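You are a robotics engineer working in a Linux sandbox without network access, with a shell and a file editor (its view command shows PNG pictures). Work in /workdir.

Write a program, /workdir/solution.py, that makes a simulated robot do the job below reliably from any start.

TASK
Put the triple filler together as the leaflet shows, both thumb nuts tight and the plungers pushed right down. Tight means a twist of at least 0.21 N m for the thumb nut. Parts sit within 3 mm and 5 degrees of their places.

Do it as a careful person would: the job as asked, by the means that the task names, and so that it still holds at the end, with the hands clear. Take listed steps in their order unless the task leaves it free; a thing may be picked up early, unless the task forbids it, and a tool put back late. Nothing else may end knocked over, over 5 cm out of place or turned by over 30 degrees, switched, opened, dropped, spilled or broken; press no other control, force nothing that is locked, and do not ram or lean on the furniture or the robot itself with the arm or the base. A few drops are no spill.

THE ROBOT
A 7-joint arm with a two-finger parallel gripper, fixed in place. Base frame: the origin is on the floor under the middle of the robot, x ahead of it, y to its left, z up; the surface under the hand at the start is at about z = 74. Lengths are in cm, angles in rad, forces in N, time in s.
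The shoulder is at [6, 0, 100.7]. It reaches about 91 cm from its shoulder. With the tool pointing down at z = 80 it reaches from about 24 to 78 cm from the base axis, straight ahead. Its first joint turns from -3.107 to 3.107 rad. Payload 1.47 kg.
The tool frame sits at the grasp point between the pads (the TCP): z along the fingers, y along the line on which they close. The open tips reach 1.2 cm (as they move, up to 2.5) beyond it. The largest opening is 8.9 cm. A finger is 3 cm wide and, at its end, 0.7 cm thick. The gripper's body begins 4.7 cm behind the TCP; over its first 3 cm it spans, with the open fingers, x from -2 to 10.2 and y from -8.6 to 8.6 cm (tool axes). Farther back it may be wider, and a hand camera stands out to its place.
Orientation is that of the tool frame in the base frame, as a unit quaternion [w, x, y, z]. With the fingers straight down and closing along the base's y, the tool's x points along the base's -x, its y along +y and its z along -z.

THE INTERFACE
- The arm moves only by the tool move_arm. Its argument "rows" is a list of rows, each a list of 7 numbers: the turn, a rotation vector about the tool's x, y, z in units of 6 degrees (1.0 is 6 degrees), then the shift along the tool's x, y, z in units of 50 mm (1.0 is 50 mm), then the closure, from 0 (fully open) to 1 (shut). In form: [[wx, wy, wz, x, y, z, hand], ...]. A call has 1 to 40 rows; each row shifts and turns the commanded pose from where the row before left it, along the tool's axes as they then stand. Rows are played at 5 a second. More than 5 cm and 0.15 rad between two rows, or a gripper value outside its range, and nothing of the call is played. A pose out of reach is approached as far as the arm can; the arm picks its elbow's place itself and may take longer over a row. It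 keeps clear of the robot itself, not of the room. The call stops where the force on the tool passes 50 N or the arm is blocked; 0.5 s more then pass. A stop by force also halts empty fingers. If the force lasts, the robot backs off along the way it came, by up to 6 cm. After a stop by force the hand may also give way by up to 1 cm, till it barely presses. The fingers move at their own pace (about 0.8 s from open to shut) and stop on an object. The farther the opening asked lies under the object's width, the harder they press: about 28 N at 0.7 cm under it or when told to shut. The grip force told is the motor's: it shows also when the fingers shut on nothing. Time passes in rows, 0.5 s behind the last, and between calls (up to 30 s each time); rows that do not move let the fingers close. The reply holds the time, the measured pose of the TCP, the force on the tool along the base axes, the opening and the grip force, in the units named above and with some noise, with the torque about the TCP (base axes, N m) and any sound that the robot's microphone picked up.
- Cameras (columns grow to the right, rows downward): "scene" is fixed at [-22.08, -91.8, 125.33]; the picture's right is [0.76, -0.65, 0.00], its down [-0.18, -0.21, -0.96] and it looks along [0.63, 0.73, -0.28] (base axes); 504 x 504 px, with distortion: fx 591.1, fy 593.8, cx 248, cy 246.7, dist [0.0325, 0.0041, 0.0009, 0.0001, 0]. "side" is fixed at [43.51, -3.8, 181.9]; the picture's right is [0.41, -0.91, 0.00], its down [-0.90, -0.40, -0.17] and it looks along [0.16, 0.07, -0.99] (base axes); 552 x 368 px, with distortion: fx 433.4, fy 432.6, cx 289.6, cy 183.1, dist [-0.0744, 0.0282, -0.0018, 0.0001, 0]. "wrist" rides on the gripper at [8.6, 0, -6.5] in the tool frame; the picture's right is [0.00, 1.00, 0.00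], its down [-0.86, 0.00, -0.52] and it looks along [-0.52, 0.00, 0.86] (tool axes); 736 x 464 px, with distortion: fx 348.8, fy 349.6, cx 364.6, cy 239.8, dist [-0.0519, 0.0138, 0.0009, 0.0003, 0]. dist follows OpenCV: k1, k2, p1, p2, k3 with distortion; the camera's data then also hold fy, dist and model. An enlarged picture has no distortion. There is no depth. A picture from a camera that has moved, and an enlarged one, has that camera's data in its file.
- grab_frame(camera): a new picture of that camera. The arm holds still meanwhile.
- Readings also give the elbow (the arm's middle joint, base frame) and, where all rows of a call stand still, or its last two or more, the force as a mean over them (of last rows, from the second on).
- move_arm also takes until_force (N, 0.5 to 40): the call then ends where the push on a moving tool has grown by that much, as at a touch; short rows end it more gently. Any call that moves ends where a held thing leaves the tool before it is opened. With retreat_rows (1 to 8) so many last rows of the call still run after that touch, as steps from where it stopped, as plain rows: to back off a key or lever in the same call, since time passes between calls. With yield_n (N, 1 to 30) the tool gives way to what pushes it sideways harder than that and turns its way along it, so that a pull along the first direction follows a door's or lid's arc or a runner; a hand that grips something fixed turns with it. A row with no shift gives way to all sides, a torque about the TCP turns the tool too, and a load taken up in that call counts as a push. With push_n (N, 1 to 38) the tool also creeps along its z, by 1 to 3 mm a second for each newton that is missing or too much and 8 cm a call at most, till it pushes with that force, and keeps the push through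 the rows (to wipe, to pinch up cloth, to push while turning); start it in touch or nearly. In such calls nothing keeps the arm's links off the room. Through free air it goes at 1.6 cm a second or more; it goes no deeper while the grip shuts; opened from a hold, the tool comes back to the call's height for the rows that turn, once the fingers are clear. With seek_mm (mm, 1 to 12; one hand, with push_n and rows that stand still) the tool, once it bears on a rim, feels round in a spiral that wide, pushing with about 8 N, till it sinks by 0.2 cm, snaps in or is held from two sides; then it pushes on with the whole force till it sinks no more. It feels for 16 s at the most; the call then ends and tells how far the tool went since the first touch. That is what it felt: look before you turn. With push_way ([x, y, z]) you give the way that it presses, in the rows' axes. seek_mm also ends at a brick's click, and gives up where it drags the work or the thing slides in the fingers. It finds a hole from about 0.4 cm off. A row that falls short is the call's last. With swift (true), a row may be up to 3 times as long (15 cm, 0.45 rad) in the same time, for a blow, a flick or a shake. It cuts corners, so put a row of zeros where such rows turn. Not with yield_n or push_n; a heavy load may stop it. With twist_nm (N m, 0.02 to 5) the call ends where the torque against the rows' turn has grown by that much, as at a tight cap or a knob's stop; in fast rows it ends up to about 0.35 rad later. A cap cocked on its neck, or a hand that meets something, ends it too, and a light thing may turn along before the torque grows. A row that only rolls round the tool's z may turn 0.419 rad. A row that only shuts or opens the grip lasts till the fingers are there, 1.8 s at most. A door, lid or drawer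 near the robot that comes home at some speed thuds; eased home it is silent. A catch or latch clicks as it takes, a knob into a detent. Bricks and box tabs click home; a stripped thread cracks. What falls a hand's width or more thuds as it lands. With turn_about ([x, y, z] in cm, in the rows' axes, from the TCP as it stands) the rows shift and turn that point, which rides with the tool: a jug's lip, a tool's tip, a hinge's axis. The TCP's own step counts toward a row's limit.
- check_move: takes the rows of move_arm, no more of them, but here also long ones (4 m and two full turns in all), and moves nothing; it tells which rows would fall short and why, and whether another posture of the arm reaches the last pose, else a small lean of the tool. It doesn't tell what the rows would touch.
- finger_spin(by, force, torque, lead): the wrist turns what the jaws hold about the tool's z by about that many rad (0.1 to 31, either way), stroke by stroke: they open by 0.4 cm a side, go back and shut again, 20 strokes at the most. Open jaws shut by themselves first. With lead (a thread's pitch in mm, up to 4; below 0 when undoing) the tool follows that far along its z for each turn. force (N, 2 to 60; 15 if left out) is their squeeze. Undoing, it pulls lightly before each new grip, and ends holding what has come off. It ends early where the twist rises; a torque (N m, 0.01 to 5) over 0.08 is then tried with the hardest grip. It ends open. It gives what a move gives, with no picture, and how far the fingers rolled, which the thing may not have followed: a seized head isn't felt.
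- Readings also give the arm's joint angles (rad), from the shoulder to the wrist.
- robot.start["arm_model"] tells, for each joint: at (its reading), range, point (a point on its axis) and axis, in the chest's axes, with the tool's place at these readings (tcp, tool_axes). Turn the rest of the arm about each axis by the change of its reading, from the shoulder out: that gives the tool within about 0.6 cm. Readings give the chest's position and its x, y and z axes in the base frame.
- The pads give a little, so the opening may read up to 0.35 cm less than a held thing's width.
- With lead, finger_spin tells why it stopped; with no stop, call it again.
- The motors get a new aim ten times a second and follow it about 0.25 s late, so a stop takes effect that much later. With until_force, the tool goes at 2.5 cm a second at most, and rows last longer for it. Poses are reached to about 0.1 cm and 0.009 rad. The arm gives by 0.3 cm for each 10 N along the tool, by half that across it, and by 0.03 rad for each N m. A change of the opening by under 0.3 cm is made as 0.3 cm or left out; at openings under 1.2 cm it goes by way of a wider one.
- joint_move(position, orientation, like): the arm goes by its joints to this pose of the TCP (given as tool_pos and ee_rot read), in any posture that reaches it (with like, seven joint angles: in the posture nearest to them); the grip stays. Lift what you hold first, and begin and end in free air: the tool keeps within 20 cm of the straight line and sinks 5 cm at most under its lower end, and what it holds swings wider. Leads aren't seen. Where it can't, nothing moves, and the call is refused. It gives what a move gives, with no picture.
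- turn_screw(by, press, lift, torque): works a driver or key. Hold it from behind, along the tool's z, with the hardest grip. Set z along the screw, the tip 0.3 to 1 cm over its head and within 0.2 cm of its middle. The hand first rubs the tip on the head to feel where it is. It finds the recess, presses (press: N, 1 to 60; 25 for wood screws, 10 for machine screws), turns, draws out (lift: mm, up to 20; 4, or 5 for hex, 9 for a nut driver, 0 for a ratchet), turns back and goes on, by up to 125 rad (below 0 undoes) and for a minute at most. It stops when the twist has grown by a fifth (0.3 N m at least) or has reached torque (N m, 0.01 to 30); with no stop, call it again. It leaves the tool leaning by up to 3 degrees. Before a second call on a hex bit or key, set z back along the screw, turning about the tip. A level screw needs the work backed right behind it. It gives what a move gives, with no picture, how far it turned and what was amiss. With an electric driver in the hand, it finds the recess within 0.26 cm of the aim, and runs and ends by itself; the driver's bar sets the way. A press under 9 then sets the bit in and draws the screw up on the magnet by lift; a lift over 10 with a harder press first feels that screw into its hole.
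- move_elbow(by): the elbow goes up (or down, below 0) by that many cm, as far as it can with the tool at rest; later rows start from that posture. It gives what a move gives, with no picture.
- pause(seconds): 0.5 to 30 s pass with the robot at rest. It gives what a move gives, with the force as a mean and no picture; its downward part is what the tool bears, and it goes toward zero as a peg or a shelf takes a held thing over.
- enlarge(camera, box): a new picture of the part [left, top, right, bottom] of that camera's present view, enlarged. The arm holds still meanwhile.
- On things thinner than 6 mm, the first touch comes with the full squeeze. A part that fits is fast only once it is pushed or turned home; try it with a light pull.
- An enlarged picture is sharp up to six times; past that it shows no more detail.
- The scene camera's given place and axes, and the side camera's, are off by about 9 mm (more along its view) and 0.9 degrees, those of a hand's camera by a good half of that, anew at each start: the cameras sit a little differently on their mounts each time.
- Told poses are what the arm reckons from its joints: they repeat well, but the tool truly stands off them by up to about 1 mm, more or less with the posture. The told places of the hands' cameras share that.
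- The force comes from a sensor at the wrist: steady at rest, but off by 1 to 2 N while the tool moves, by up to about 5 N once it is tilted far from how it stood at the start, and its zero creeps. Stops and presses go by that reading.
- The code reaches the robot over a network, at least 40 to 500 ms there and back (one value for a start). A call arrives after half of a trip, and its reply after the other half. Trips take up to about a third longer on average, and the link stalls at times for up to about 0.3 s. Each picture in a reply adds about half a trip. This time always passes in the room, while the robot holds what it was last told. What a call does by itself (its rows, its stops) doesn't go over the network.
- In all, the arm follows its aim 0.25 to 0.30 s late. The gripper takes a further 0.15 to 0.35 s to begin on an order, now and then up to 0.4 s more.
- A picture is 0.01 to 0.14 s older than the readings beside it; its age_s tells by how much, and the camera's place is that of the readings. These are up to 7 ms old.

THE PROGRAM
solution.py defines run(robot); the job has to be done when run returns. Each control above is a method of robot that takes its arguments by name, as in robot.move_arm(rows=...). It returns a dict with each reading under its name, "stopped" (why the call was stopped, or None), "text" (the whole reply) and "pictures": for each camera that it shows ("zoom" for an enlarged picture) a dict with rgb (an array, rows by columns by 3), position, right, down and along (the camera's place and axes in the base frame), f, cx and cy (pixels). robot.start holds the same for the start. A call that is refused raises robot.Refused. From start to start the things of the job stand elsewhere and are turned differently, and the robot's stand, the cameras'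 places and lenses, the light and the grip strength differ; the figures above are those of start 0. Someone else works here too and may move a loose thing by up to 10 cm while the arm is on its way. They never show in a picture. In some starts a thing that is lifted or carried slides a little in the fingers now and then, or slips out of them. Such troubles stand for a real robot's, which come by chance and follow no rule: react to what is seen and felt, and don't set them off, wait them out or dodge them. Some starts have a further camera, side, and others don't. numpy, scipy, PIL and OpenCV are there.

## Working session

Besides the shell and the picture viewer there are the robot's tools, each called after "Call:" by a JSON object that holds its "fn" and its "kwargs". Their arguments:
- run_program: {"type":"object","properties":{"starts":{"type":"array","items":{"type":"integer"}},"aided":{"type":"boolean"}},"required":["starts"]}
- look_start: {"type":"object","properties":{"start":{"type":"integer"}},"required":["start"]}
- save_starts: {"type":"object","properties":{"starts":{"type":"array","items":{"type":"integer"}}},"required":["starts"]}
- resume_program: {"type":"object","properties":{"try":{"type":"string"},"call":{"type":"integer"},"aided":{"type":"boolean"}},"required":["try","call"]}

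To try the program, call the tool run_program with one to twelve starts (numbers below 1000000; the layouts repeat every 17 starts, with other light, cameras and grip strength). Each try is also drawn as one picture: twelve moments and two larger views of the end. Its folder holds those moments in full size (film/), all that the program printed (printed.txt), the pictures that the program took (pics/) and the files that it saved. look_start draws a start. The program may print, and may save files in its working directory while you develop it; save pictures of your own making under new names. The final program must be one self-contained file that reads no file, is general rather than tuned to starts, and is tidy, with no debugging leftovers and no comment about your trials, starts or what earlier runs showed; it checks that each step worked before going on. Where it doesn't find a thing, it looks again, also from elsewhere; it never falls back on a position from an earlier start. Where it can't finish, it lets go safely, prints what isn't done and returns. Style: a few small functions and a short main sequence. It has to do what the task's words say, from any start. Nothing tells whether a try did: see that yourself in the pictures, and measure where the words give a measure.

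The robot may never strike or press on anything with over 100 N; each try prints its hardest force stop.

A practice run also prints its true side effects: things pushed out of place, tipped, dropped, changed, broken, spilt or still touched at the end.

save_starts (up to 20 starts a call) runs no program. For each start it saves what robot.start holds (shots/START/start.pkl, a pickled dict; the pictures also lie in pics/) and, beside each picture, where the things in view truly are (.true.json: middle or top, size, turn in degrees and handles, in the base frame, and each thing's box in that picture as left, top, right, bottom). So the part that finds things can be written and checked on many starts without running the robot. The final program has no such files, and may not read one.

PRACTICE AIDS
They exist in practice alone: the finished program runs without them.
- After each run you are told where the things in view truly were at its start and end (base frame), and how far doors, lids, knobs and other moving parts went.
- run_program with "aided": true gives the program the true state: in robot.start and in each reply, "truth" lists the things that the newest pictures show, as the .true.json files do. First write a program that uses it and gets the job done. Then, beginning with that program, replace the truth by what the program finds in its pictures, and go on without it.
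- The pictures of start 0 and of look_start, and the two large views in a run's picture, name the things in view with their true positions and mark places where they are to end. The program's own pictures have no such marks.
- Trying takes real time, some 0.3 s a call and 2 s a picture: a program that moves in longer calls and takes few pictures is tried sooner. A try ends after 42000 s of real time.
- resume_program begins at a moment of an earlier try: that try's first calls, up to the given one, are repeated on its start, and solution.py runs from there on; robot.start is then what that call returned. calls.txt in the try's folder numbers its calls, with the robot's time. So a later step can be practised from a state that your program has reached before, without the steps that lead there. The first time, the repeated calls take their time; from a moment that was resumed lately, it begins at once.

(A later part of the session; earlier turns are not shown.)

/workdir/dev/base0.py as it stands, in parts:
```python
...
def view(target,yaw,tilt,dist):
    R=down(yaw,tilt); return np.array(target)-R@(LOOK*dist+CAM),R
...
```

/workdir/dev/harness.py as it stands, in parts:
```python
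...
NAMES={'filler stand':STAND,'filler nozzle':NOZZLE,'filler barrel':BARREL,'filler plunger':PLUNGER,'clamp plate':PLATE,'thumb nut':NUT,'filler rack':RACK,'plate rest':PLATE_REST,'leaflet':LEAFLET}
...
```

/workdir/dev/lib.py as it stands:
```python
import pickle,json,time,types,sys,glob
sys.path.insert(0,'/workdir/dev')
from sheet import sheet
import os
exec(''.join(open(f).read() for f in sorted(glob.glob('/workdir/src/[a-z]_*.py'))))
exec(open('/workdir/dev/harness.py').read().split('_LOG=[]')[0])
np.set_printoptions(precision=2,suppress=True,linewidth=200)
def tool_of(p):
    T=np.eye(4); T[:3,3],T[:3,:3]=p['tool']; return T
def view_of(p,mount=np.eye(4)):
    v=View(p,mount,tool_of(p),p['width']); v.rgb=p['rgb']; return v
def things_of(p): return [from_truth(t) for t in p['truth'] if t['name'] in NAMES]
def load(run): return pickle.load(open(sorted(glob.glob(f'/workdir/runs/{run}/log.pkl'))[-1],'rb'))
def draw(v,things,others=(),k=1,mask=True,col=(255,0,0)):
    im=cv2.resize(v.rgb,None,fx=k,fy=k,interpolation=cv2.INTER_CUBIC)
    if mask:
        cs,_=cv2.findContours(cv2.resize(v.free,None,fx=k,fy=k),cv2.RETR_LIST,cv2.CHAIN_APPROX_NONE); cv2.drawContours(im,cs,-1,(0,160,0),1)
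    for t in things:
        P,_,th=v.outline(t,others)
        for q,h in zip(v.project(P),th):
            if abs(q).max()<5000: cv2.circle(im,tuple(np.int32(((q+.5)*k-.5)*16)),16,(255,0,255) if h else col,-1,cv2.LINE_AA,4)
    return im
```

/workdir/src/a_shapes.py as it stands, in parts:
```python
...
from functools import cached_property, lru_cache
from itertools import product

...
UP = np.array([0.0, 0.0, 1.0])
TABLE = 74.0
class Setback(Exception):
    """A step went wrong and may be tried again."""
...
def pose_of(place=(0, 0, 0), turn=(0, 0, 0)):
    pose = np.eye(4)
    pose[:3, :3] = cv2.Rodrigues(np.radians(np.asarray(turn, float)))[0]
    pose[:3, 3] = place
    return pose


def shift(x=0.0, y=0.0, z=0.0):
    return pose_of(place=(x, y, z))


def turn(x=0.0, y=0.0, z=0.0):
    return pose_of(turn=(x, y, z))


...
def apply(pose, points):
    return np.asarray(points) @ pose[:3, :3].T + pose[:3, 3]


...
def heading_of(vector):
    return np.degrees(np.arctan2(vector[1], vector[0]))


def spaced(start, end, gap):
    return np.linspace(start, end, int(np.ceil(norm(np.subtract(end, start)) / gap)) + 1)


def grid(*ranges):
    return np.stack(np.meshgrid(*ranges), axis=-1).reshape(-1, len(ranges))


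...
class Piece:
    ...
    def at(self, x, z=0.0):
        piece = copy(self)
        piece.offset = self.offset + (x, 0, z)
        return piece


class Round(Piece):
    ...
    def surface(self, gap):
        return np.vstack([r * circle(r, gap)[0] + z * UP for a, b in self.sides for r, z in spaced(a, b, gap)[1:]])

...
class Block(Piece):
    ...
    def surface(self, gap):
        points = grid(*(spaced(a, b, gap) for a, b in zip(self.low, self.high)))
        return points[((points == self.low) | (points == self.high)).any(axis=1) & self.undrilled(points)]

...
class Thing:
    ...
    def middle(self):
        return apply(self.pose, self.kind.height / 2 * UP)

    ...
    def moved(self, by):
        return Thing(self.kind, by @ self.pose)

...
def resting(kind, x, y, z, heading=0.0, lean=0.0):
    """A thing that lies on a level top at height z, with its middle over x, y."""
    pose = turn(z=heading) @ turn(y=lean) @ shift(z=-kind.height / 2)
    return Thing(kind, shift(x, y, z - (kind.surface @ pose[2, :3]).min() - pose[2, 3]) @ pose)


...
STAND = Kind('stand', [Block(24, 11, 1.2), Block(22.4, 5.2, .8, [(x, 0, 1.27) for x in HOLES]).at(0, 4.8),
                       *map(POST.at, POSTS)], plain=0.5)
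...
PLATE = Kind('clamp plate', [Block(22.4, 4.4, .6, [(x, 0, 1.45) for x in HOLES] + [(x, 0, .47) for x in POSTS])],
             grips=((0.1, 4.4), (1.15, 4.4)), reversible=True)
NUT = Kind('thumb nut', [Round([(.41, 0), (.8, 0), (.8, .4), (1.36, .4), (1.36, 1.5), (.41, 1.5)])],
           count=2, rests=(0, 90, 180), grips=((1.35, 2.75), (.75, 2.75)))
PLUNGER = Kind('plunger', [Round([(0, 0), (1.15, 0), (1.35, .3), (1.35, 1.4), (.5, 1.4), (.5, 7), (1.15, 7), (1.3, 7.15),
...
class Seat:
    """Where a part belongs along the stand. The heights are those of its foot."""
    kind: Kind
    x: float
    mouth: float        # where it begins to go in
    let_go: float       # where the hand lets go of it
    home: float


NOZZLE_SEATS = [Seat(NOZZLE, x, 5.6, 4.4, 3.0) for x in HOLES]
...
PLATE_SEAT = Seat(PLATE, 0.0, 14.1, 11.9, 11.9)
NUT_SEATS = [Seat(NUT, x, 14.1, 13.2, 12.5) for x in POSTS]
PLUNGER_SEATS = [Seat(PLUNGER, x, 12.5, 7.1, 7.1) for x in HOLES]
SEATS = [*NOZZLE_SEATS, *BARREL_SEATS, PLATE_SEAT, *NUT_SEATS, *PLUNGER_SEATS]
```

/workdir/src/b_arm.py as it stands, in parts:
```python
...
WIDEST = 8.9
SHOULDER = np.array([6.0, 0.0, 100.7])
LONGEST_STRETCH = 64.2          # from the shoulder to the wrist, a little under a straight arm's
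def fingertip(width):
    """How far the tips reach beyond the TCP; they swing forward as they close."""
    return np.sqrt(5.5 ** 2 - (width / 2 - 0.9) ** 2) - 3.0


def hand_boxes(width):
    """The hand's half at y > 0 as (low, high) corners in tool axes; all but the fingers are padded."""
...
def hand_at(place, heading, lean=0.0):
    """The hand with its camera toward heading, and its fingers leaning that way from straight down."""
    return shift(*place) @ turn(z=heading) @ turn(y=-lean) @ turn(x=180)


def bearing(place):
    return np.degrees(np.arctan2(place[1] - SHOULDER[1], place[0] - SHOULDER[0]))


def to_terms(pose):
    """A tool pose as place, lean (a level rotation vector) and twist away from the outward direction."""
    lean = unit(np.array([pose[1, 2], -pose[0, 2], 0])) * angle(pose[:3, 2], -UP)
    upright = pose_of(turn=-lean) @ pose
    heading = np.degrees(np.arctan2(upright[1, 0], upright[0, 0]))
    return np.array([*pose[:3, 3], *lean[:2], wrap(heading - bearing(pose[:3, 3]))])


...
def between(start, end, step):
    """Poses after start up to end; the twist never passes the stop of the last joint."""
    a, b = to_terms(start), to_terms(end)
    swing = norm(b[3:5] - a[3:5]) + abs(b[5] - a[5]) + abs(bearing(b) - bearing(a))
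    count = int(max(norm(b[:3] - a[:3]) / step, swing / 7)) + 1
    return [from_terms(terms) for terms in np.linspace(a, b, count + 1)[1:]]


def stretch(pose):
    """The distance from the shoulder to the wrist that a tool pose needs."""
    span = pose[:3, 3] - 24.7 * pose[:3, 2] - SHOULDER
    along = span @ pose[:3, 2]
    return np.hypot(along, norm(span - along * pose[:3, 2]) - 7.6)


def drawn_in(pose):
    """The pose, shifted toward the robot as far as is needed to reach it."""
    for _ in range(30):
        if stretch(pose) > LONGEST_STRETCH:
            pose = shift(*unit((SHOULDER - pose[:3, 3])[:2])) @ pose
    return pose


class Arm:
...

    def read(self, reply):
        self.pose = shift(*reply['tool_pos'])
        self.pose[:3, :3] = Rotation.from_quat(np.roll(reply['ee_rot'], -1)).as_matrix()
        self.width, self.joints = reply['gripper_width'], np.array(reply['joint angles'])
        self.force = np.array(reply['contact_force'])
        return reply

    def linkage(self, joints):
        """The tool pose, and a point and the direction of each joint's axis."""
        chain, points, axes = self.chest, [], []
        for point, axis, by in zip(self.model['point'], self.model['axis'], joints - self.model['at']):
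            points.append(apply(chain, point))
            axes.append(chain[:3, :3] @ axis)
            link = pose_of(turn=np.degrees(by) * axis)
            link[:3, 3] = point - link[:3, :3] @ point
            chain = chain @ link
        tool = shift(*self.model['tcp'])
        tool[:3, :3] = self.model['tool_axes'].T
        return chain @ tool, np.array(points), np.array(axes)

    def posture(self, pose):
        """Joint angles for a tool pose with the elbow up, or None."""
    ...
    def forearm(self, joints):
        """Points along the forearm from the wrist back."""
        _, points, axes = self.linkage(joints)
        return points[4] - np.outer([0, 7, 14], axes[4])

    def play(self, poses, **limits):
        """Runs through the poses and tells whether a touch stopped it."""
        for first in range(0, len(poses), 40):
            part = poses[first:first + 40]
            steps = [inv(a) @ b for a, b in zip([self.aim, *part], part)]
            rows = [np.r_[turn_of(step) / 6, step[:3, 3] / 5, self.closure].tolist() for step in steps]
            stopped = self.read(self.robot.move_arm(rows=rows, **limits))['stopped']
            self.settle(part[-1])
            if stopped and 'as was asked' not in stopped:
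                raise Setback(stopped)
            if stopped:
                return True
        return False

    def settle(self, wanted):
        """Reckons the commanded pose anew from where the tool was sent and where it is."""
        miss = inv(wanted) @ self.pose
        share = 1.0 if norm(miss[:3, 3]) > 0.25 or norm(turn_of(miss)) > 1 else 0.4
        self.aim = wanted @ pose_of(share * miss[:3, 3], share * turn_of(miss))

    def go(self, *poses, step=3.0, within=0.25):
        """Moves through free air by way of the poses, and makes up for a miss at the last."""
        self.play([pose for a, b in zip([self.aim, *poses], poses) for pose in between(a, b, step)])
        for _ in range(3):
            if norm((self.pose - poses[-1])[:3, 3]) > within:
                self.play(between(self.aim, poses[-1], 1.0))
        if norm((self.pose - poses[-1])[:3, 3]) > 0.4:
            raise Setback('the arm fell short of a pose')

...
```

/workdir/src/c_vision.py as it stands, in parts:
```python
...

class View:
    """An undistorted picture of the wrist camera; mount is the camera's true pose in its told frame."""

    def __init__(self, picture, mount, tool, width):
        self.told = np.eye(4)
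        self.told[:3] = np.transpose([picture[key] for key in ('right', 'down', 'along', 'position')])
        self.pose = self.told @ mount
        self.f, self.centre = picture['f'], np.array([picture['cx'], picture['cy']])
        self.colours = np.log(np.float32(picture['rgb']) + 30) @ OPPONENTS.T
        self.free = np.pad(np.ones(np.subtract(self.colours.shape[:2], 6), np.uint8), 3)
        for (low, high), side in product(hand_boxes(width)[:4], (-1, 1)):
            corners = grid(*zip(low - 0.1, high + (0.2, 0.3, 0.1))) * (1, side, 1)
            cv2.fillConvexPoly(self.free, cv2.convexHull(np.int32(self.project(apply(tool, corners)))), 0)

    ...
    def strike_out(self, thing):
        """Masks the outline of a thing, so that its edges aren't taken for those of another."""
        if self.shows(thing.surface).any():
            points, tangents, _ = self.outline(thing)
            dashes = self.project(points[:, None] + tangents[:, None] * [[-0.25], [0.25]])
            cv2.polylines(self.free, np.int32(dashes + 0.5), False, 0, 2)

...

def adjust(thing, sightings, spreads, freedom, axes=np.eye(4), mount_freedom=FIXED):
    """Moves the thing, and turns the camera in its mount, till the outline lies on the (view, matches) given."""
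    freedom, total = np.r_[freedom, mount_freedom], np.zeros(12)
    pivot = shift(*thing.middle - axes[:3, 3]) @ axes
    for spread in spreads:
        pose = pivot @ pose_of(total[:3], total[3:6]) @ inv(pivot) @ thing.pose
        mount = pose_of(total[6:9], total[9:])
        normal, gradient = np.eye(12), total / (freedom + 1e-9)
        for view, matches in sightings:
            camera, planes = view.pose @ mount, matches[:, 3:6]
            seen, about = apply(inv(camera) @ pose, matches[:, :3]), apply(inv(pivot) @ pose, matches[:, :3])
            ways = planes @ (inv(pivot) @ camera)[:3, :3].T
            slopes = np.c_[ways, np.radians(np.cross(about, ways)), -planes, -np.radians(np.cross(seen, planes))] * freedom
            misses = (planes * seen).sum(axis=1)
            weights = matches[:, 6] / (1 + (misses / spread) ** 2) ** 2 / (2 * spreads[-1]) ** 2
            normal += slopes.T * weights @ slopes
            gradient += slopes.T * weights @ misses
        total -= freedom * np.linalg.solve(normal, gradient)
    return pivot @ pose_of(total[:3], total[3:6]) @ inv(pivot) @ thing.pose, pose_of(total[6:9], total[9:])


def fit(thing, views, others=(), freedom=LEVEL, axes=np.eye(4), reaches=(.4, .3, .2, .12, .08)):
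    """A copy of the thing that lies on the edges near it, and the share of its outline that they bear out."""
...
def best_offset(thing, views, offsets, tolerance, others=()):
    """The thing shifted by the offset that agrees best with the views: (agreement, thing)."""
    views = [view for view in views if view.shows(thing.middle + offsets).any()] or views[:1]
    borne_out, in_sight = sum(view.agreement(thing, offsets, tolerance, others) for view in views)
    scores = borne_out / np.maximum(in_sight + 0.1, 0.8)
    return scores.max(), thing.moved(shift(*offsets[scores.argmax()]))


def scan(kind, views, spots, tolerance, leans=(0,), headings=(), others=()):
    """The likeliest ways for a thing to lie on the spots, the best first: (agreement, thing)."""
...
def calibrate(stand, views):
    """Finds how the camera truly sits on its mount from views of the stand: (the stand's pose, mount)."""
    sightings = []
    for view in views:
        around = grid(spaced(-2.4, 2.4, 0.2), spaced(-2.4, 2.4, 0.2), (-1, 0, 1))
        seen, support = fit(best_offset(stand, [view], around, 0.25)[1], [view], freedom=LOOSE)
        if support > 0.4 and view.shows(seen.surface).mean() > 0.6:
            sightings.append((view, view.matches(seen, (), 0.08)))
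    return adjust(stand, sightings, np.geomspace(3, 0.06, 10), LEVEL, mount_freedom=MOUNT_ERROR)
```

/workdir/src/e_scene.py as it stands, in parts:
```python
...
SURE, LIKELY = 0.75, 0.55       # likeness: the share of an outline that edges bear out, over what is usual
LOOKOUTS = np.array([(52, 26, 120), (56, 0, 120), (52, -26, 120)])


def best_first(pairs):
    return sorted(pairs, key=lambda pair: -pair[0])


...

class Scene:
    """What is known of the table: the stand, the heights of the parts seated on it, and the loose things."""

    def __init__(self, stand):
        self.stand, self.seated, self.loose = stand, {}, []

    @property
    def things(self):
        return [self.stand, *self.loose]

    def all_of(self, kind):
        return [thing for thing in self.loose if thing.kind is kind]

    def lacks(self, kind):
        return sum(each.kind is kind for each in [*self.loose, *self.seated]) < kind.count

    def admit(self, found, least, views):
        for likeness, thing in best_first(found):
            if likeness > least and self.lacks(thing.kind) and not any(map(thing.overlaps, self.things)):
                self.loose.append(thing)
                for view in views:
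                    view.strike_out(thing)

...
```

```bash
cd /workdir && python3 - <<'E'
b=open('src/b_arm.py').read()
b=b.replace('''def bearing(place):
    return np.degrees(np.arctan2(place[1] - SHOULDER[1], place[0] - SHOULDER[0]))''','''def bearing(place):
    return heading_of(place[:2] - SHOULDER[:2])''')
b=b.replace('''    upright = pose_of(turn=-lean) @ pose
    heading = np.degrees(np.arctan2(upright[1, 0], upright[0, 0]))
''','''    heading = heading_of((pose_of(turn=-lean) @ pose)[:3, 0])
''')
a=b.index('    def read(self, reply):'); c=b.index('    def linkage(')
b=b[:a]+'''    def read(self, reply):
        self.pose, self.width = shift(*reply['tool_pos']), reply['gripper_width']
        self.pose[:3, :3] = Rotation.from_quat(np.roll(reply['ee_rot'], -1)).as_matrix()

    def call(self, control, **arguments):
        try:
            reply = getattr(self.robot, control)(**arguments)
        except self.robot.Refused as refusal:
            raise Setback(f'{control} was refused: {refusal}')
        if 'tool_pos' in reply:
            self.read(reply)
        return reply

'''+b[c:]
b=b.replace("self.read(self.robot.move_arm(rows=rows, **limits))['stopped']","self.call('move_arm', rows=rows, **limits)['stopped']")
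a=b.index('    def go(self')
b=b[:a]+'''    def off(self, pose):
        return norm((self.pose - pose)[:3, 3])

    def go(self, *poses, within=0.4, **limits):
        """Moves through free air by way of the poses, and makes up for a miss at the last."""
        if self.play([pose for a, b in zip([self.aim, *poses], poses) for pose in between(a, b, 3.0)], **limits):
            raise Setback('the hand touched something on its way')
        for _ in range(3):
            if within < self.off(poses[-1]) < 3:
                self.play(between(self.aim, poses[-1], 1.0))
        if self.off(poses[-1]) > max(within, 0.4):
            raise Setback('the arm fell short of a pose')

    def lower(self, by, force):
        """Goes straight down till it meets the force, and tells how far it stayed short."""
        end = self.pose[2, 3] - by
        self.play(between(self.aim, shift(z=end - self.aim[2, 3]) @ self.aim, 0.4), until_force=force)
        return self.pose[2, 3] - end

    def lift(self, by):
        self.play(between(self.aim, shift(z=by) @ self.aim, 0.6))

    def press(self, force, **options):
        """Pushes straight down with a force."""
        way = (-UP @ self.pose[:3, :3]).tolist()
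        self.call('move_arm', rows=[[0.0] * 6 + [self.closure]] * 8, push_n=force, push_way=way, **options)
        self.aim = self.pose

    def jump(self, pose):
        """Goes to a pose high over the table by the joints, which also brings the elbow back up."""
        joints = self.posture(pose)
        if joints is None:
            raise Setback('a place to look from is out of reach')
        orientation = np.roll(Rotation.from_matrix(pose[:3, :3]).as_quat(), 1)
        self.call('joint_move', position=pose[:3, 3].tolist(), orientation=orientation.tolist(), like=joints.tolist())
        self.settle(pose)

    def jaws(self, width):
        self.closure = float(np.clip(1 - width / WIDEST, 0, 1))
        self.call('move_arm', rows=[[0.0] * 6 + [self.closure]])

    def spin(self, **arguments):
        """Turns what is between the fingers stroke by stroke, and returns the robot's account of it."""
        text = self.call('finger_spin', **arguments)['text']
        self.aim, self.closure = self.pose, 1 - self.width / WIDEST
        return text


'''
open('src/b_arm.py','w').write(b)

v=open('src/c_vision.py').read()
v=v.replace('''        self.told = np.eye(4)
        self.told[:3] = np.transpose([picture[key] for key in ('right', 'down', 'along', 'position')])
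        self.pose = self.told @ mount
''','''        self.pose = told_pose(picture) @ mount
''')
v=v.replace('''class View:''','''def told_pose(picture):
    return np.r_[np.transpose([picture[key] for key in ('right', 'down', 'along', 'position')]), [[0, 0, 0, 1]]]


class View:''')
v=v.replace('''def adjust(thing,''','''class Camera:
    """The wrist camera."""

    def __init__(self, arm):
        picture = arm.robot.start['pictures']['wrist']
        self.arm, self.mount, self.on_tool = arm, np.eye(4), inv(arm.pose) @ told_pose(picture)
        self.f, self.centre = picture['f'], np.array([picture['cx'], picture['cy']])
        self.size = np.array(picture['rgb'].shape[1::-1])

    def shoot(self, *boxes):
        """Views of parts of the picture, whose corners are given as shares of its size."""
        self.arm.call('pause', seconds=0.5)
        replies = [self.arm.call('enlarge', camera='wrist', box=(np.clip(box, 0, 1) * self.size).ravel().tolist())
                   for box in boxes]
        return [View(reply['pictures']['zoom'], self.mount, self.arm.pose, self.arm.width) for reply in replies]

    def wide(self):
        return self.shoot([(0, 0), (1, 1)])

    def quarters(self):
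        return self.shoot(*([corner, corner + 0.52] for corner in grid((0, 0.48), (0, 0.48))))

    def close_up(self, thing, margin):
        local = apply(inv(self.arm.pose @ self.on_tool @ self.mount), thing.surface)
        reach = [(local[:, :2] + side * margin) / np.maximum(local[:, 2:], 1) for side in (-1, 1)]
        shares = np.clip((self.centre + self.f * np.vstack(reach)) / self.size, 0, 1)
        return self.shoot([shares.min(axis=0) - 0.03, shares.max(axis=0) + 0.03])


def adjust(thing,''')
open('src/c_vision.py','w').write(v)

s=open('src/a_shapes.py').read()
s=s.replace('''    home: float
''','''    home: float
    slack: float = 0.3  # how far over its home it may stay till it is screwed or pushed down
''').replace("14.1, 13.2, 12.5)","14.1, 13.2, 12.5, 1.1)").replace("12.5, 7.1, 7.1)","12.5, 7.1, 7.1, 4.0)")
s=s.replace('''    @property
    def heading(self):''','''    @property
    def foot(self):
        """The height of its origin over the table."""
        return self.pose[2, 3] - TABLE

    @property
    def heading(self):''')
s=s.replace("grips=((1.35, 2.75), (.75, 2.75))","grips=((1.35, 2.7), (.9, 2.7))")
open('src/a_shapes.py','w').write(s)

e=open('src/e_scene.py').read()
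e=e.replace("LOOKOUTS = np.array([(52, 26, 120), (56, 0, 120), (52, -26, 120)])\n","")
a=e.index('class Scene:'); c=e.index('    def admit(')
e=e[:a]+'''def as_held(part, tool, views):
    """The part where it is in the fingers, in which it may have slid or swung: (likeness, part)."""
    _, support = fit(part, views, freedom=(.03, .03, .03, .3, .3, .3), reaches=(.1, .08))
    pads = tool @ shift(z=1.4)
    slides = grid(spaced(-1.8, 1.8, 0.12), [0], spaced(-1.2, 2.4, 0.12)) @ tool[:3, :3].T
    swung = [part.moved(pads @ turn(y=by) @ inv(pads)) for by in spaced(-36, 36, 15 / part.kind.radius)]
    ranked = best_first(best_offset(each, views, slides, 0.12) for each in swung)
    slid, better = max((fit(each, views, (), (1, .1, 1, 1, 10, 1), tool) for _, each in [(0, part), *ranked[:3]]),
                       key=lambda pair: pair[1])
    return (better / part.kind.plain, slid) if better > 1.15 * support else (support / part.kind.plain, part)


class Scene:
    """What is known of the table: the stand, the heights of the parts seated on it, and the loose things."""

    def __init__(self, stand):
        self.stand, self.seated, self.loose = stand, {}, []

    def part_at(self, seat, height):
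        return Thing(seat.kind, self.stand.pose @ shift(seat.x, 0, height))

    def filler(self, but=None):
        return [self.stand, *(self.part_at(*pair) for pair in self.seated.items() if pair[0] is not but)]

    @property
    def things(self):
        return self.filler() + self.loose

    def obstacles(self, but=None):
        return np.vstack([thing.surface for thing in self.filler(but) + self.loose if thing is not but])

    def all_of(self, kind):
        return [thing for thing in self.loose if thing.kind is kind]

    def lacks(self, kind):
        return sum(thing.kind is kind for thing in self.things) < kind.count

    def find_stand(self, views, others=()):
        """Fits the stand with its parts anew, and searches round its place if it has been moved."""
        pieces = [piece.at(seat.x, height) for seat, height in self.seated.items() for piece in seat.kind.pieces]
        whole = Thing(replace(STAND, pieces=STAND.pieces + pieces), self.stand.pose)
        found = [fit(whole, views, others)[::-1]]
        if found[0][0] < 0.9 * STAND.plain:
            spots = whole.pose[:3, 3] + grid(spaced(-12, 12, 0.4), spaced(-12, 12, 0.4), [0])
            ranked = scan(whole.kind, views, spots, 0.4, headings=list(whole.heading + spaced(-45, 45, 3)), others=others)
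            found += [fit(thing, views, others, reaches=(.8, .5, .3, .15, .08))[::-1] for _, thing in ranked[:4]]
        support, whole = best_first(found)[0]
        if support < LIKELY * STAND.plain:
            raise Setback('the stand is not where it was')
        self.stand = Thing(STAND, whole.pose)

    def check_seat(self, seat, views):
        """Notes whether a part sits in the seat, and how high."""
        others = self.filler(but=seat)
        part = best_offset(self.part_at(seat, seat.home), views, np.outer(spaced(0, seat.slack, 0.1), UP), 0.15, others)[1]
        part, support = fit(part, views, others, (.1, .1, .3, .5, .5, .5), reaches=(.25, .15, .1, .08))
        upright = part.lean < 5 and norm(part.middle - self.part_at(seat, part.foot).middle) < 0.3
        least = 0.35 if self.seated.pop(seat, None) else LIKELY
        if support > least * seat.kind.plain and upright and -0.3 < part.foot - seat.home < seat.slack:
            self.seated[seat] = part.foot if part.foot > seat.home + 0.3 else seat.home

    def check_open_seats(self, views):
        """Checks the seats that are ready for their parts and have no other part over them."""
        for index, seat in reversed(list(enumerate(SEATS))):
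            stacked = [other for other in SEATS if other.x == seat.x or PLATE in (other.kind, seat.kind)]
            if all((other in self.seated) == (SEATS.index(other) < index) for other in stacked if other is not seat):
                self.check_seat(seat, views)

'''+e[c:]
e=e.replace('''        for view in views:
            view.strike_out(self.stand)
''','''        for view, thing in product(views, self.filler()):
            view.strike_out(thing)
''')+"\n\n"
open('src/e_scene.py','w').write(e)
E
cat > src/f_plan.py <<'E'
# ---------------------------------------------------------------- planning

HOVER = 1.2                     # a part or the fingertips wait this far over what they go down on
CRUISE = 21.0                   # the height over the table at which the empty hand travels


def lift_needed(pose, boxes, obstacles, gap):
    """How far boxes in the pose's frame must rise till they, and all above them, are clear of the obstacle points."""
    needed = 0.0
    for box in np.add(boxes, [[-gap], [gap]]):
        corners = apply(pose, grid(*box.T))
        obstacles_near = obstacles[(obstacles > corners.min(axis=0)).all(axis=1)]
        local = apply(inv(pose), obstacles_near[(obstacles_near < corners.max(axis=0))[:, :2].all(axis=1)])
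        crossings = (local - box[:, None]) / (pose[2, :3] + 1e-9)
        enter, leave = crossings.min(axis=0).max(axis=1), crossings.max(axis=0).min(axis=1)
        needed = max(needed, leave[enter < leave].max(initial=0))
    return needed


def hand_lift(pose, width, obstacles, gap):
    half = hand_boxes(width)
    near = obstacles[(obstacles[:, 2] > pose[2, 3] - 9 - gap) & (norm(obstacles[:, :2] - pose[:2, 3], axis=1) < 30)]
    return lift_needed(pose, [*half, *np.sort(half[:4] * (1, -1, 1), axis=1)], near, gap)


def headroom(pose, width):
    """The height of the hand's lowest point over the table."""
    slope = np.array([pose[2, 0], -abs(pose[2, 1]), pose[2, 2]])
    return (hand_boxes(width) * slope).min(axis=1).sum(axis=1).min() + pose[2, 3] - TABLE


def route(start, goal, width, obstacles, held):
    """Poses up to the one over the goal. A held part goes no higher than it must, the empty hand goes high."""
    gap, floor = (1.2, min(start[2, 3], goal[2, 3])) if held else (2.5, max(TABLE + CRUISE, goal[2, 3]))
    poses = [drawn_in(shift(z=floor - pose[2, 3]) @ pose) for pose in [start, *between(start, goal, gap)]]
    lifts = np.array([max(hand_lift(pose, width, obstacles, gap), gap - headroom(pose, width)) for pose in poses])
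    if held:
        box = [[held.kind.surface.min(axis=0), held.kind.surface.max(axis=0)]]
        parts = [held.moved(pose) for pose in poses]
        lifts = np.max([lifts, [lift_needed(part.pose, box, obstacles, gap) for part in parts],
                        [TABLE + gap - part.surface[:, 2].min() for part in parts]], axis=0)
    lifts[-1] = max(lifts[-1], goal[2, 3] - floor)
    lifts = np.minimum(np.maximum.accumulate(lifts), np.maximum.accumulate(lifts[::-1])[::-1])
    way = [start]
    for pair, lift in zip(zip(poses, poses[1:]), np.maximum(lifts[1:], lifts[:-1])):
        way += [pose for pose in map(drawn_in, shift(z=lift) @ pair) if not np.allclose(pose, way[-1])]
    return way


def awkwardness(tool):
    terms = to_terms(tool)
    return (norm(terms[3:5]) / 35) ** 2 + (terms[5] / 120) ** 2 + (terms[5] / 145) ** 8


def hindrance(arm, tool, hold, obstacles):
    """What the surroundings and the arm's reach add to the cost of working at a pose; infinite if they forbid it."""
    spare = LONGEST_STRETCH - max(stretch(tool), stretch(shift(z=5) @ tool))
    widths = (hold.width, hold.opening)
    if spare < 0 or min(headroom(tool, width) for width in widths) < 0.12:
        return np.inf
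    gaps = list(takewhile(lambda gap: not any(hand_lift(tool, width, obstacles, gap) for width in widths), (.12, .3, .7, 1.6)))
    joints = arm.posture(tool) if gaps else None
    if joints is None or any(min(point[2] - TABLE, norm(obstacles - point, axis=1).min()) < 8 for point in arm.forearm(joints)):
        return np.inf
    return 0.5 / gaps[-1] - 0.3 + max(0, 1.5 - spare)


def cheapest(options, weigh):
    """The least of weigh(option) -> (cost, result), for (lowest possible cost, option) pairs."""
    best = (np.inf, None)
    for bound, option in sorted(options, key=lambda pair: pair[0]):
        if bound > best[0] - 0.3:
            break
        best = min(best, weigh(bound, option), key=lambda pair: pair[0])
    return best


@dataclass(eq=False)
class Hold:
    pose: np.ndarray            # the tool in the part's frame
    width: float
    opening: float
    cost: float = 0.0

    def options(self, placings):
        """The tool poses, coming from above, for (cost, pose) placings of the part: (cost, tool) pairs."""
        tools = [(cost, pose @ self.pose) for cost, pose in placings]
        return [(cost + awkwardness(tool) + 10 * tool[2, 1] ** 2, tool)
                for cost, tool in tools if tool[2, 2] < -0.46 and abs(tool[2, 1]) < 0.4]

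    def best_tool(self, arm, placings, obstacles):
        return cheapest(self.options(placings), lambda cost, tool: (cost + hindrance(arm, tool, self, obstacles), tool))


def side_holds(kind):
    """The ways in which the pads can lie on two sides of a part without its meeting the rest of the hand."""
    pad_spots = ((0, 1.0), (-0.85, 0.75), (0.85, 0.75))
    for (rank, (height, width)), lean, (across, depth) in product(enumerate(kind.grips), range(-170, 181, 10), pad_spots):
        pose = hand_at((0, 0, height), 0, lean) @ shift(across, 0, depth - fingertip(width))
        local = apply(inv(pose), kind.surface)
        if not any(((local > low - 0.3) & (local < high + 0.3)).all(axis=1).any() for low, high in hand_boxes(width)[4:]):
            yield Hold(pose, width, width + 1.5, rank + abs(across))
            yield Hold(pose, width, width + 0.7, rank + abs(across) + 1.5)


def turned_all_ways(part):
    """The placings of a part that its symmetry makes the same: (0, pose) pairs."""
    pose = part.pose
    ends = [pose, pose @ shift(z=part.kind.height) @ turn(y=180)] if part.kind.reversible else [pose]
    if part.kind.is_round:
        ends = [end @ turn(z=heading_of(end[2, :2])) if 5 < part.lean < 175 else end for end in ends]
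    return [(0, end @ turn(z=spin)) for end in ends if end[2, 2] > -0.3 or not part.kind.reversible
            for spin in range(0, 360, 15 if part.kind.is_round else 180)]


def free_placings(part, obstacles):
    """Ways to set a part down on a free spot, best upright or with its top toward the robot: (cost, pose) pairs."""
    spots = grid(range(38, 75, 3), range(-45, 46, 3))
    room = KDTree(obstacles[:, :2]).query(spots)[0] - part.kind.radius
    merits = np.minimum(room, 9) - 0.08 * norm(spots - part.middle[:2], axis=1) - 0.3 * abs(norm(spots, axis=1) - 62)
    spot, placings = spots[np.where(room > 1, merits, -np.inf).argmax()], []
    for lean, away, spin, drop in product(part.kind.rests, range(-180, 180, 30), (0, 180), (0, 0.4, 0.9)):
        pose = resting(part.kind, *spot, TABLE + drop, bearing(spot) + 180 + away, lean).pose @ turn(z=spin)
        placings.append((lean / 10 + 3 * drop + (lean % 180 > 0) * abs(away) / 60, pose))
    return placings


def plan_transfer(arm, part, holds, goals, obstacles):
    """The best (hold, tool pose) for taking the part so that it can be brought to one of the goals, or None."""
    starts = turned_all_ways(part)

    def weigh(_, hold):
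        putting, _ = hold.best_tool(arm, goals, obstacles)
        taking, tool = hold.best_tool(arm, starts, obstacles) if putting < np.inf else (np.inf, None)
        return hold.cost + taking + putting, (hold, tool)

    def least(hold, placings):
        return min((cost for cost, tool in hold.options(placings) if stretch(tool) < LONGEST_STRETCH), default=np.inf)

    bounds = [(hold.cost + least(hold, starts), hold) for hold in holds]
    bounds = [(bound + least(hold, goals), hold) for bound, hold in bounds if bound < np.inf]
    return cheapest([pair for pair in bounds if pair[0] < np.inf], weigh)[1]


E
rm src/d_plan.py; mv src/e_scene.py src/d_scene.py; mv src/f_plan.py src/e_plan.py
sed -i 's/from itertools import product/from itertools import product, takewhile/' src/a_shapes.py
cat > dev/t13.py <<'E'
# planner on layouts and on the fallen parts
from lib import *
arm=Arm(types.SimpleNamespace(start=pickle.load(open('/workdir/shots/0/start.pkl','rb'))))
def desc(p,goals,ob):
    if not p: return 'NONE'
    h,t=p; c,u=h.best_tool(arm,goals,ob); L=lambda T:'%d/%d'%(norm(to_terms(T)[3:5])*np.sign(T[2,0]+1e-6),to_terms(T)[5])
    return 'c%.1f %s>%s'%(h.cost,L(t),L(u))
def chain(sc,part,seat):
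    out=[]
    for k in range(4):
        ob=sc.obstacles(part); goals=turned_all_ways(sc.part_at(seat,seat.let_go)); H=list(side_holds(part.kind))
        p=plan_transfer(arm,part,H,goals,ob)
        if p: out.append(desc(p,goals,ob)); break
        goals=free_placings(part,ob); p=plan_transfer(arm,part,H,goals,ob); out.append('stage '+desc(p,goals,ob))
        if not p: break
        new=Thing(part.kind,p[0].best_tool(arm,goals,ob)[1]@inv(p[0].pose)); d=new.surface[:,2].min()-74; part.pose=shift(z=-d)@new.pose
        out.append('(%d,%d l%d d%.1f)'%(*part.middle[:2],round(part.lean),d))
    return ' '.join(out)
if __name__=='__main__':
  for s in eval(sys.argv[1]):
    if s>16: T=[Thing(NAMES[n],P) for n,P,q in pickle.load(open(f'bench{s}.pkl','rb')) if q>.5]
    else: T=list({(t.kind,tuple(t.middle)):t for p in load(f'00[69]_start{s}')[:3] for t in things_of(p)}.values())
    sc=Scene([t for t in T if t.kind is STAND][0]); sc.loose=[t for t in T if t.kind is not STAND and (s<17 or t.foot<2.9 or t.lean>5 and t.middle[2]<78)]; out=[]
    for seat in SEATS:
        t0=time.time()
        for part in sorted(sc.all_of(seat.kind),key=lambda t:norm(t.middle-sc.stand.middle))[:1]:
            l=part.lean; r=chain(sc,part,seat); sc.loose.remove(part)
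            if not r.startswith('c0.0 0/') or time.time()-t0>3: out.append('%s%d %.0fs %s'%(seat.kind.name[-3:],l,time.time()-t0,r))
        sc.seated[seat]=seat.home
    print(s,' | '.join(out),flush=True)
E
cd dev; export OMP_NUM_THREADS=1 OPENBLAS_NUM_THREADS=1; time (timeout 550 python3 t13.py 1,2,6,13,14,8,5 >/tmp/a 2>&1 & timeout 550 python3 t13.py 17,20,22,25,28,32 >/tmp/b 2>&1; wait); cat /tmp/a /tmp/b
```

```text
1 zle0 3s c0.8 29/-3>29/34 | zle0 3s c0.8 19/-1>19/-19 | zle0 2s c0.8 39/6>39/-59 | rel0 2s c0.0 9/7>9/19
2 zle0 3s c0.8 0/-8>0/36 | zle0 4s c0.0 0/2>0/-3 | zle0 2s c0.8 39/6>39/-44 | rel0 1s c0.0 9/-5>9/71 | ger0 1s c0.0 9/5>9/-59
6 zle0 3s c0.8 0/-4>0/42 | zle0 1s c0.8 29/0>29/-27 | zle179 7s stage c0.8 49/-14>-12/0 (47,39 l117 d0.0) stage c0.8 36/0>-17/0 (47,39 l62 d0.0) c0.8 11/0>-49/66 | ger0 1s c0.0 9/-31>9/-2
13 zle0 2s c0.8 0/-1>0/4 | zle0 2s c0.8 0/-3>0/3 | zle0 3s c0.8 29/-7>29/137 | ate0 1s c1.0 9/-39>9/-11 | nut0 2s c0.8 9/-11>9/5
14 zle0 2s c0.8 0/-1>0/-5 | zle0 2s c0.8 0/7>0/-2 | zle0 2s c0.8 39/-3>39/-88 | rel0 2s c0.8 39/0>39/-2 | rel0 1s c0.0 9/-1>9/17 | ate0 1s c1.0 29/-64>29/43 | ger0 1s c0.0 9/5>9/17
8 zle0 4s c0.8 0/17>0/55 | zle0 4s c0.0 0/-6>0/5 | zle0 6s c0.8 9/2>9/76 | rel0 2s c0.0 39/-4>39/91 | ate0 1s c1.0 19/-54>19/-84 | ger0 1s c0.0 9/0>9/-60
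5 zle0 2s c0.8 0/7>0/-16 | zle0 3s c0.8 0/1>0/-22 | zle0 3s c0.8 29/6>29/77 | rel0 0s c0.0 19/7>19/-52 | nut0 3s c0.8 9/23>9/3 | nut0 3s c0.8 9/-7>9/-3 | ger0 1s c0.0 9/0>9/-42
17 zle0 8s c0.8 0/-7>0/-55 | zle0 5s c0.0 0/-14>0/-4 | zle62 2s c0.8 -11/-29>49/-29 | ate6 1s c1.0 -6/-12>0/85 | nut0 1s c0.8 19/-4>19/-1 | nut90 10s stage c0.8 29/-33>29/89 (56,-27 l90 d0.0) c0.8 59/-91>-29/-80 | ger90 9s stage NONE | ger90 10s stage c0.8 -29/48>59/0 (47,39 l0 d0.0) c0.0 0/0>0/55
20 zle0 5s c0.8 0/-7>0/-53 | nut90 37s stage c1.9 59/101>59/90 (53,-30 l90 d0.0) stage c0.0 0/-90>0/0 (53,-30 l90 d0.0) c0.8 59/0>-29/74 | nut0 1s c0.8 19/-4>19/5 | ger0 3s c0.8 0/-14>0/-9
22 zle62 2s c0.8 -11/3>49/-1 | zle114 15s stage c0.8 14/-76>57/-90 (44,45 l62 d0.0) c0.8 -1/-88>59/8 | rel90 0s stage NONE | ate7 8s stage NONE | nut169 7s stage NONE | nut89 25s stage c0.8 50/-10>49/-90 (44,45 l90 d0.0) stage c0.0 0/90>0/0 (44,45 l90 d0.0) c0.8 59/0>-29/99 | ger90 10s c2.4 59/107>-29/71 | ger90 22s stage c1.9 -19/101>-19/0 (41,45 l90 d0.0) c0.8 59/0>-29/22
25 zle62 3s c0.8 -11/34>49/-18 | zle62 8s c2.4 11/2>-49/35 | zle0 4s c0.8 9/-16>9/76 | rel90 11s stage c0.8 0/4>0/0 (38,-45 l90 d0.0) c0.8 49/0>-39/55 | rel0 2s c0.0 39/0>39/91 | nut48 3s c0.8 -17/16>29/1 | nut0 39s stage NONE | ger90 12s stage c0.8 49/33>-39/58 (50,36 l0 d0.0) c0.0 0/0>0/11 | ger90 11s c0.8 59/-108>-29/5
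28 zle180 10s stage c0.8 49/-31>-12/0 (50,-36 l117 d0.0) stage c0.8 36/0>-17/0 (50,-36 l62 d0.0) c0.8 61/0>0/-49 | zle0 13s c0.8 0/-105>0/-44 | rel90 6s c2.4 33/94>-59/-123 | ate171 7s stage NONE | ger90 15s stage c0.0 0/123>0/0 (47,39 l90 d0.0) c0.8 59/0>-29/-48
32 zle0 4s c0.8 0/0>0/4 | zle0 2s c0.8 0/0>0/6 | nut133 7s stage NONE | nut0 0s stage NONE | ger0 1s c0.0 9/4>9/-6
real	5m50.516s
user	7m51.940s
sys	0m3.831s
```

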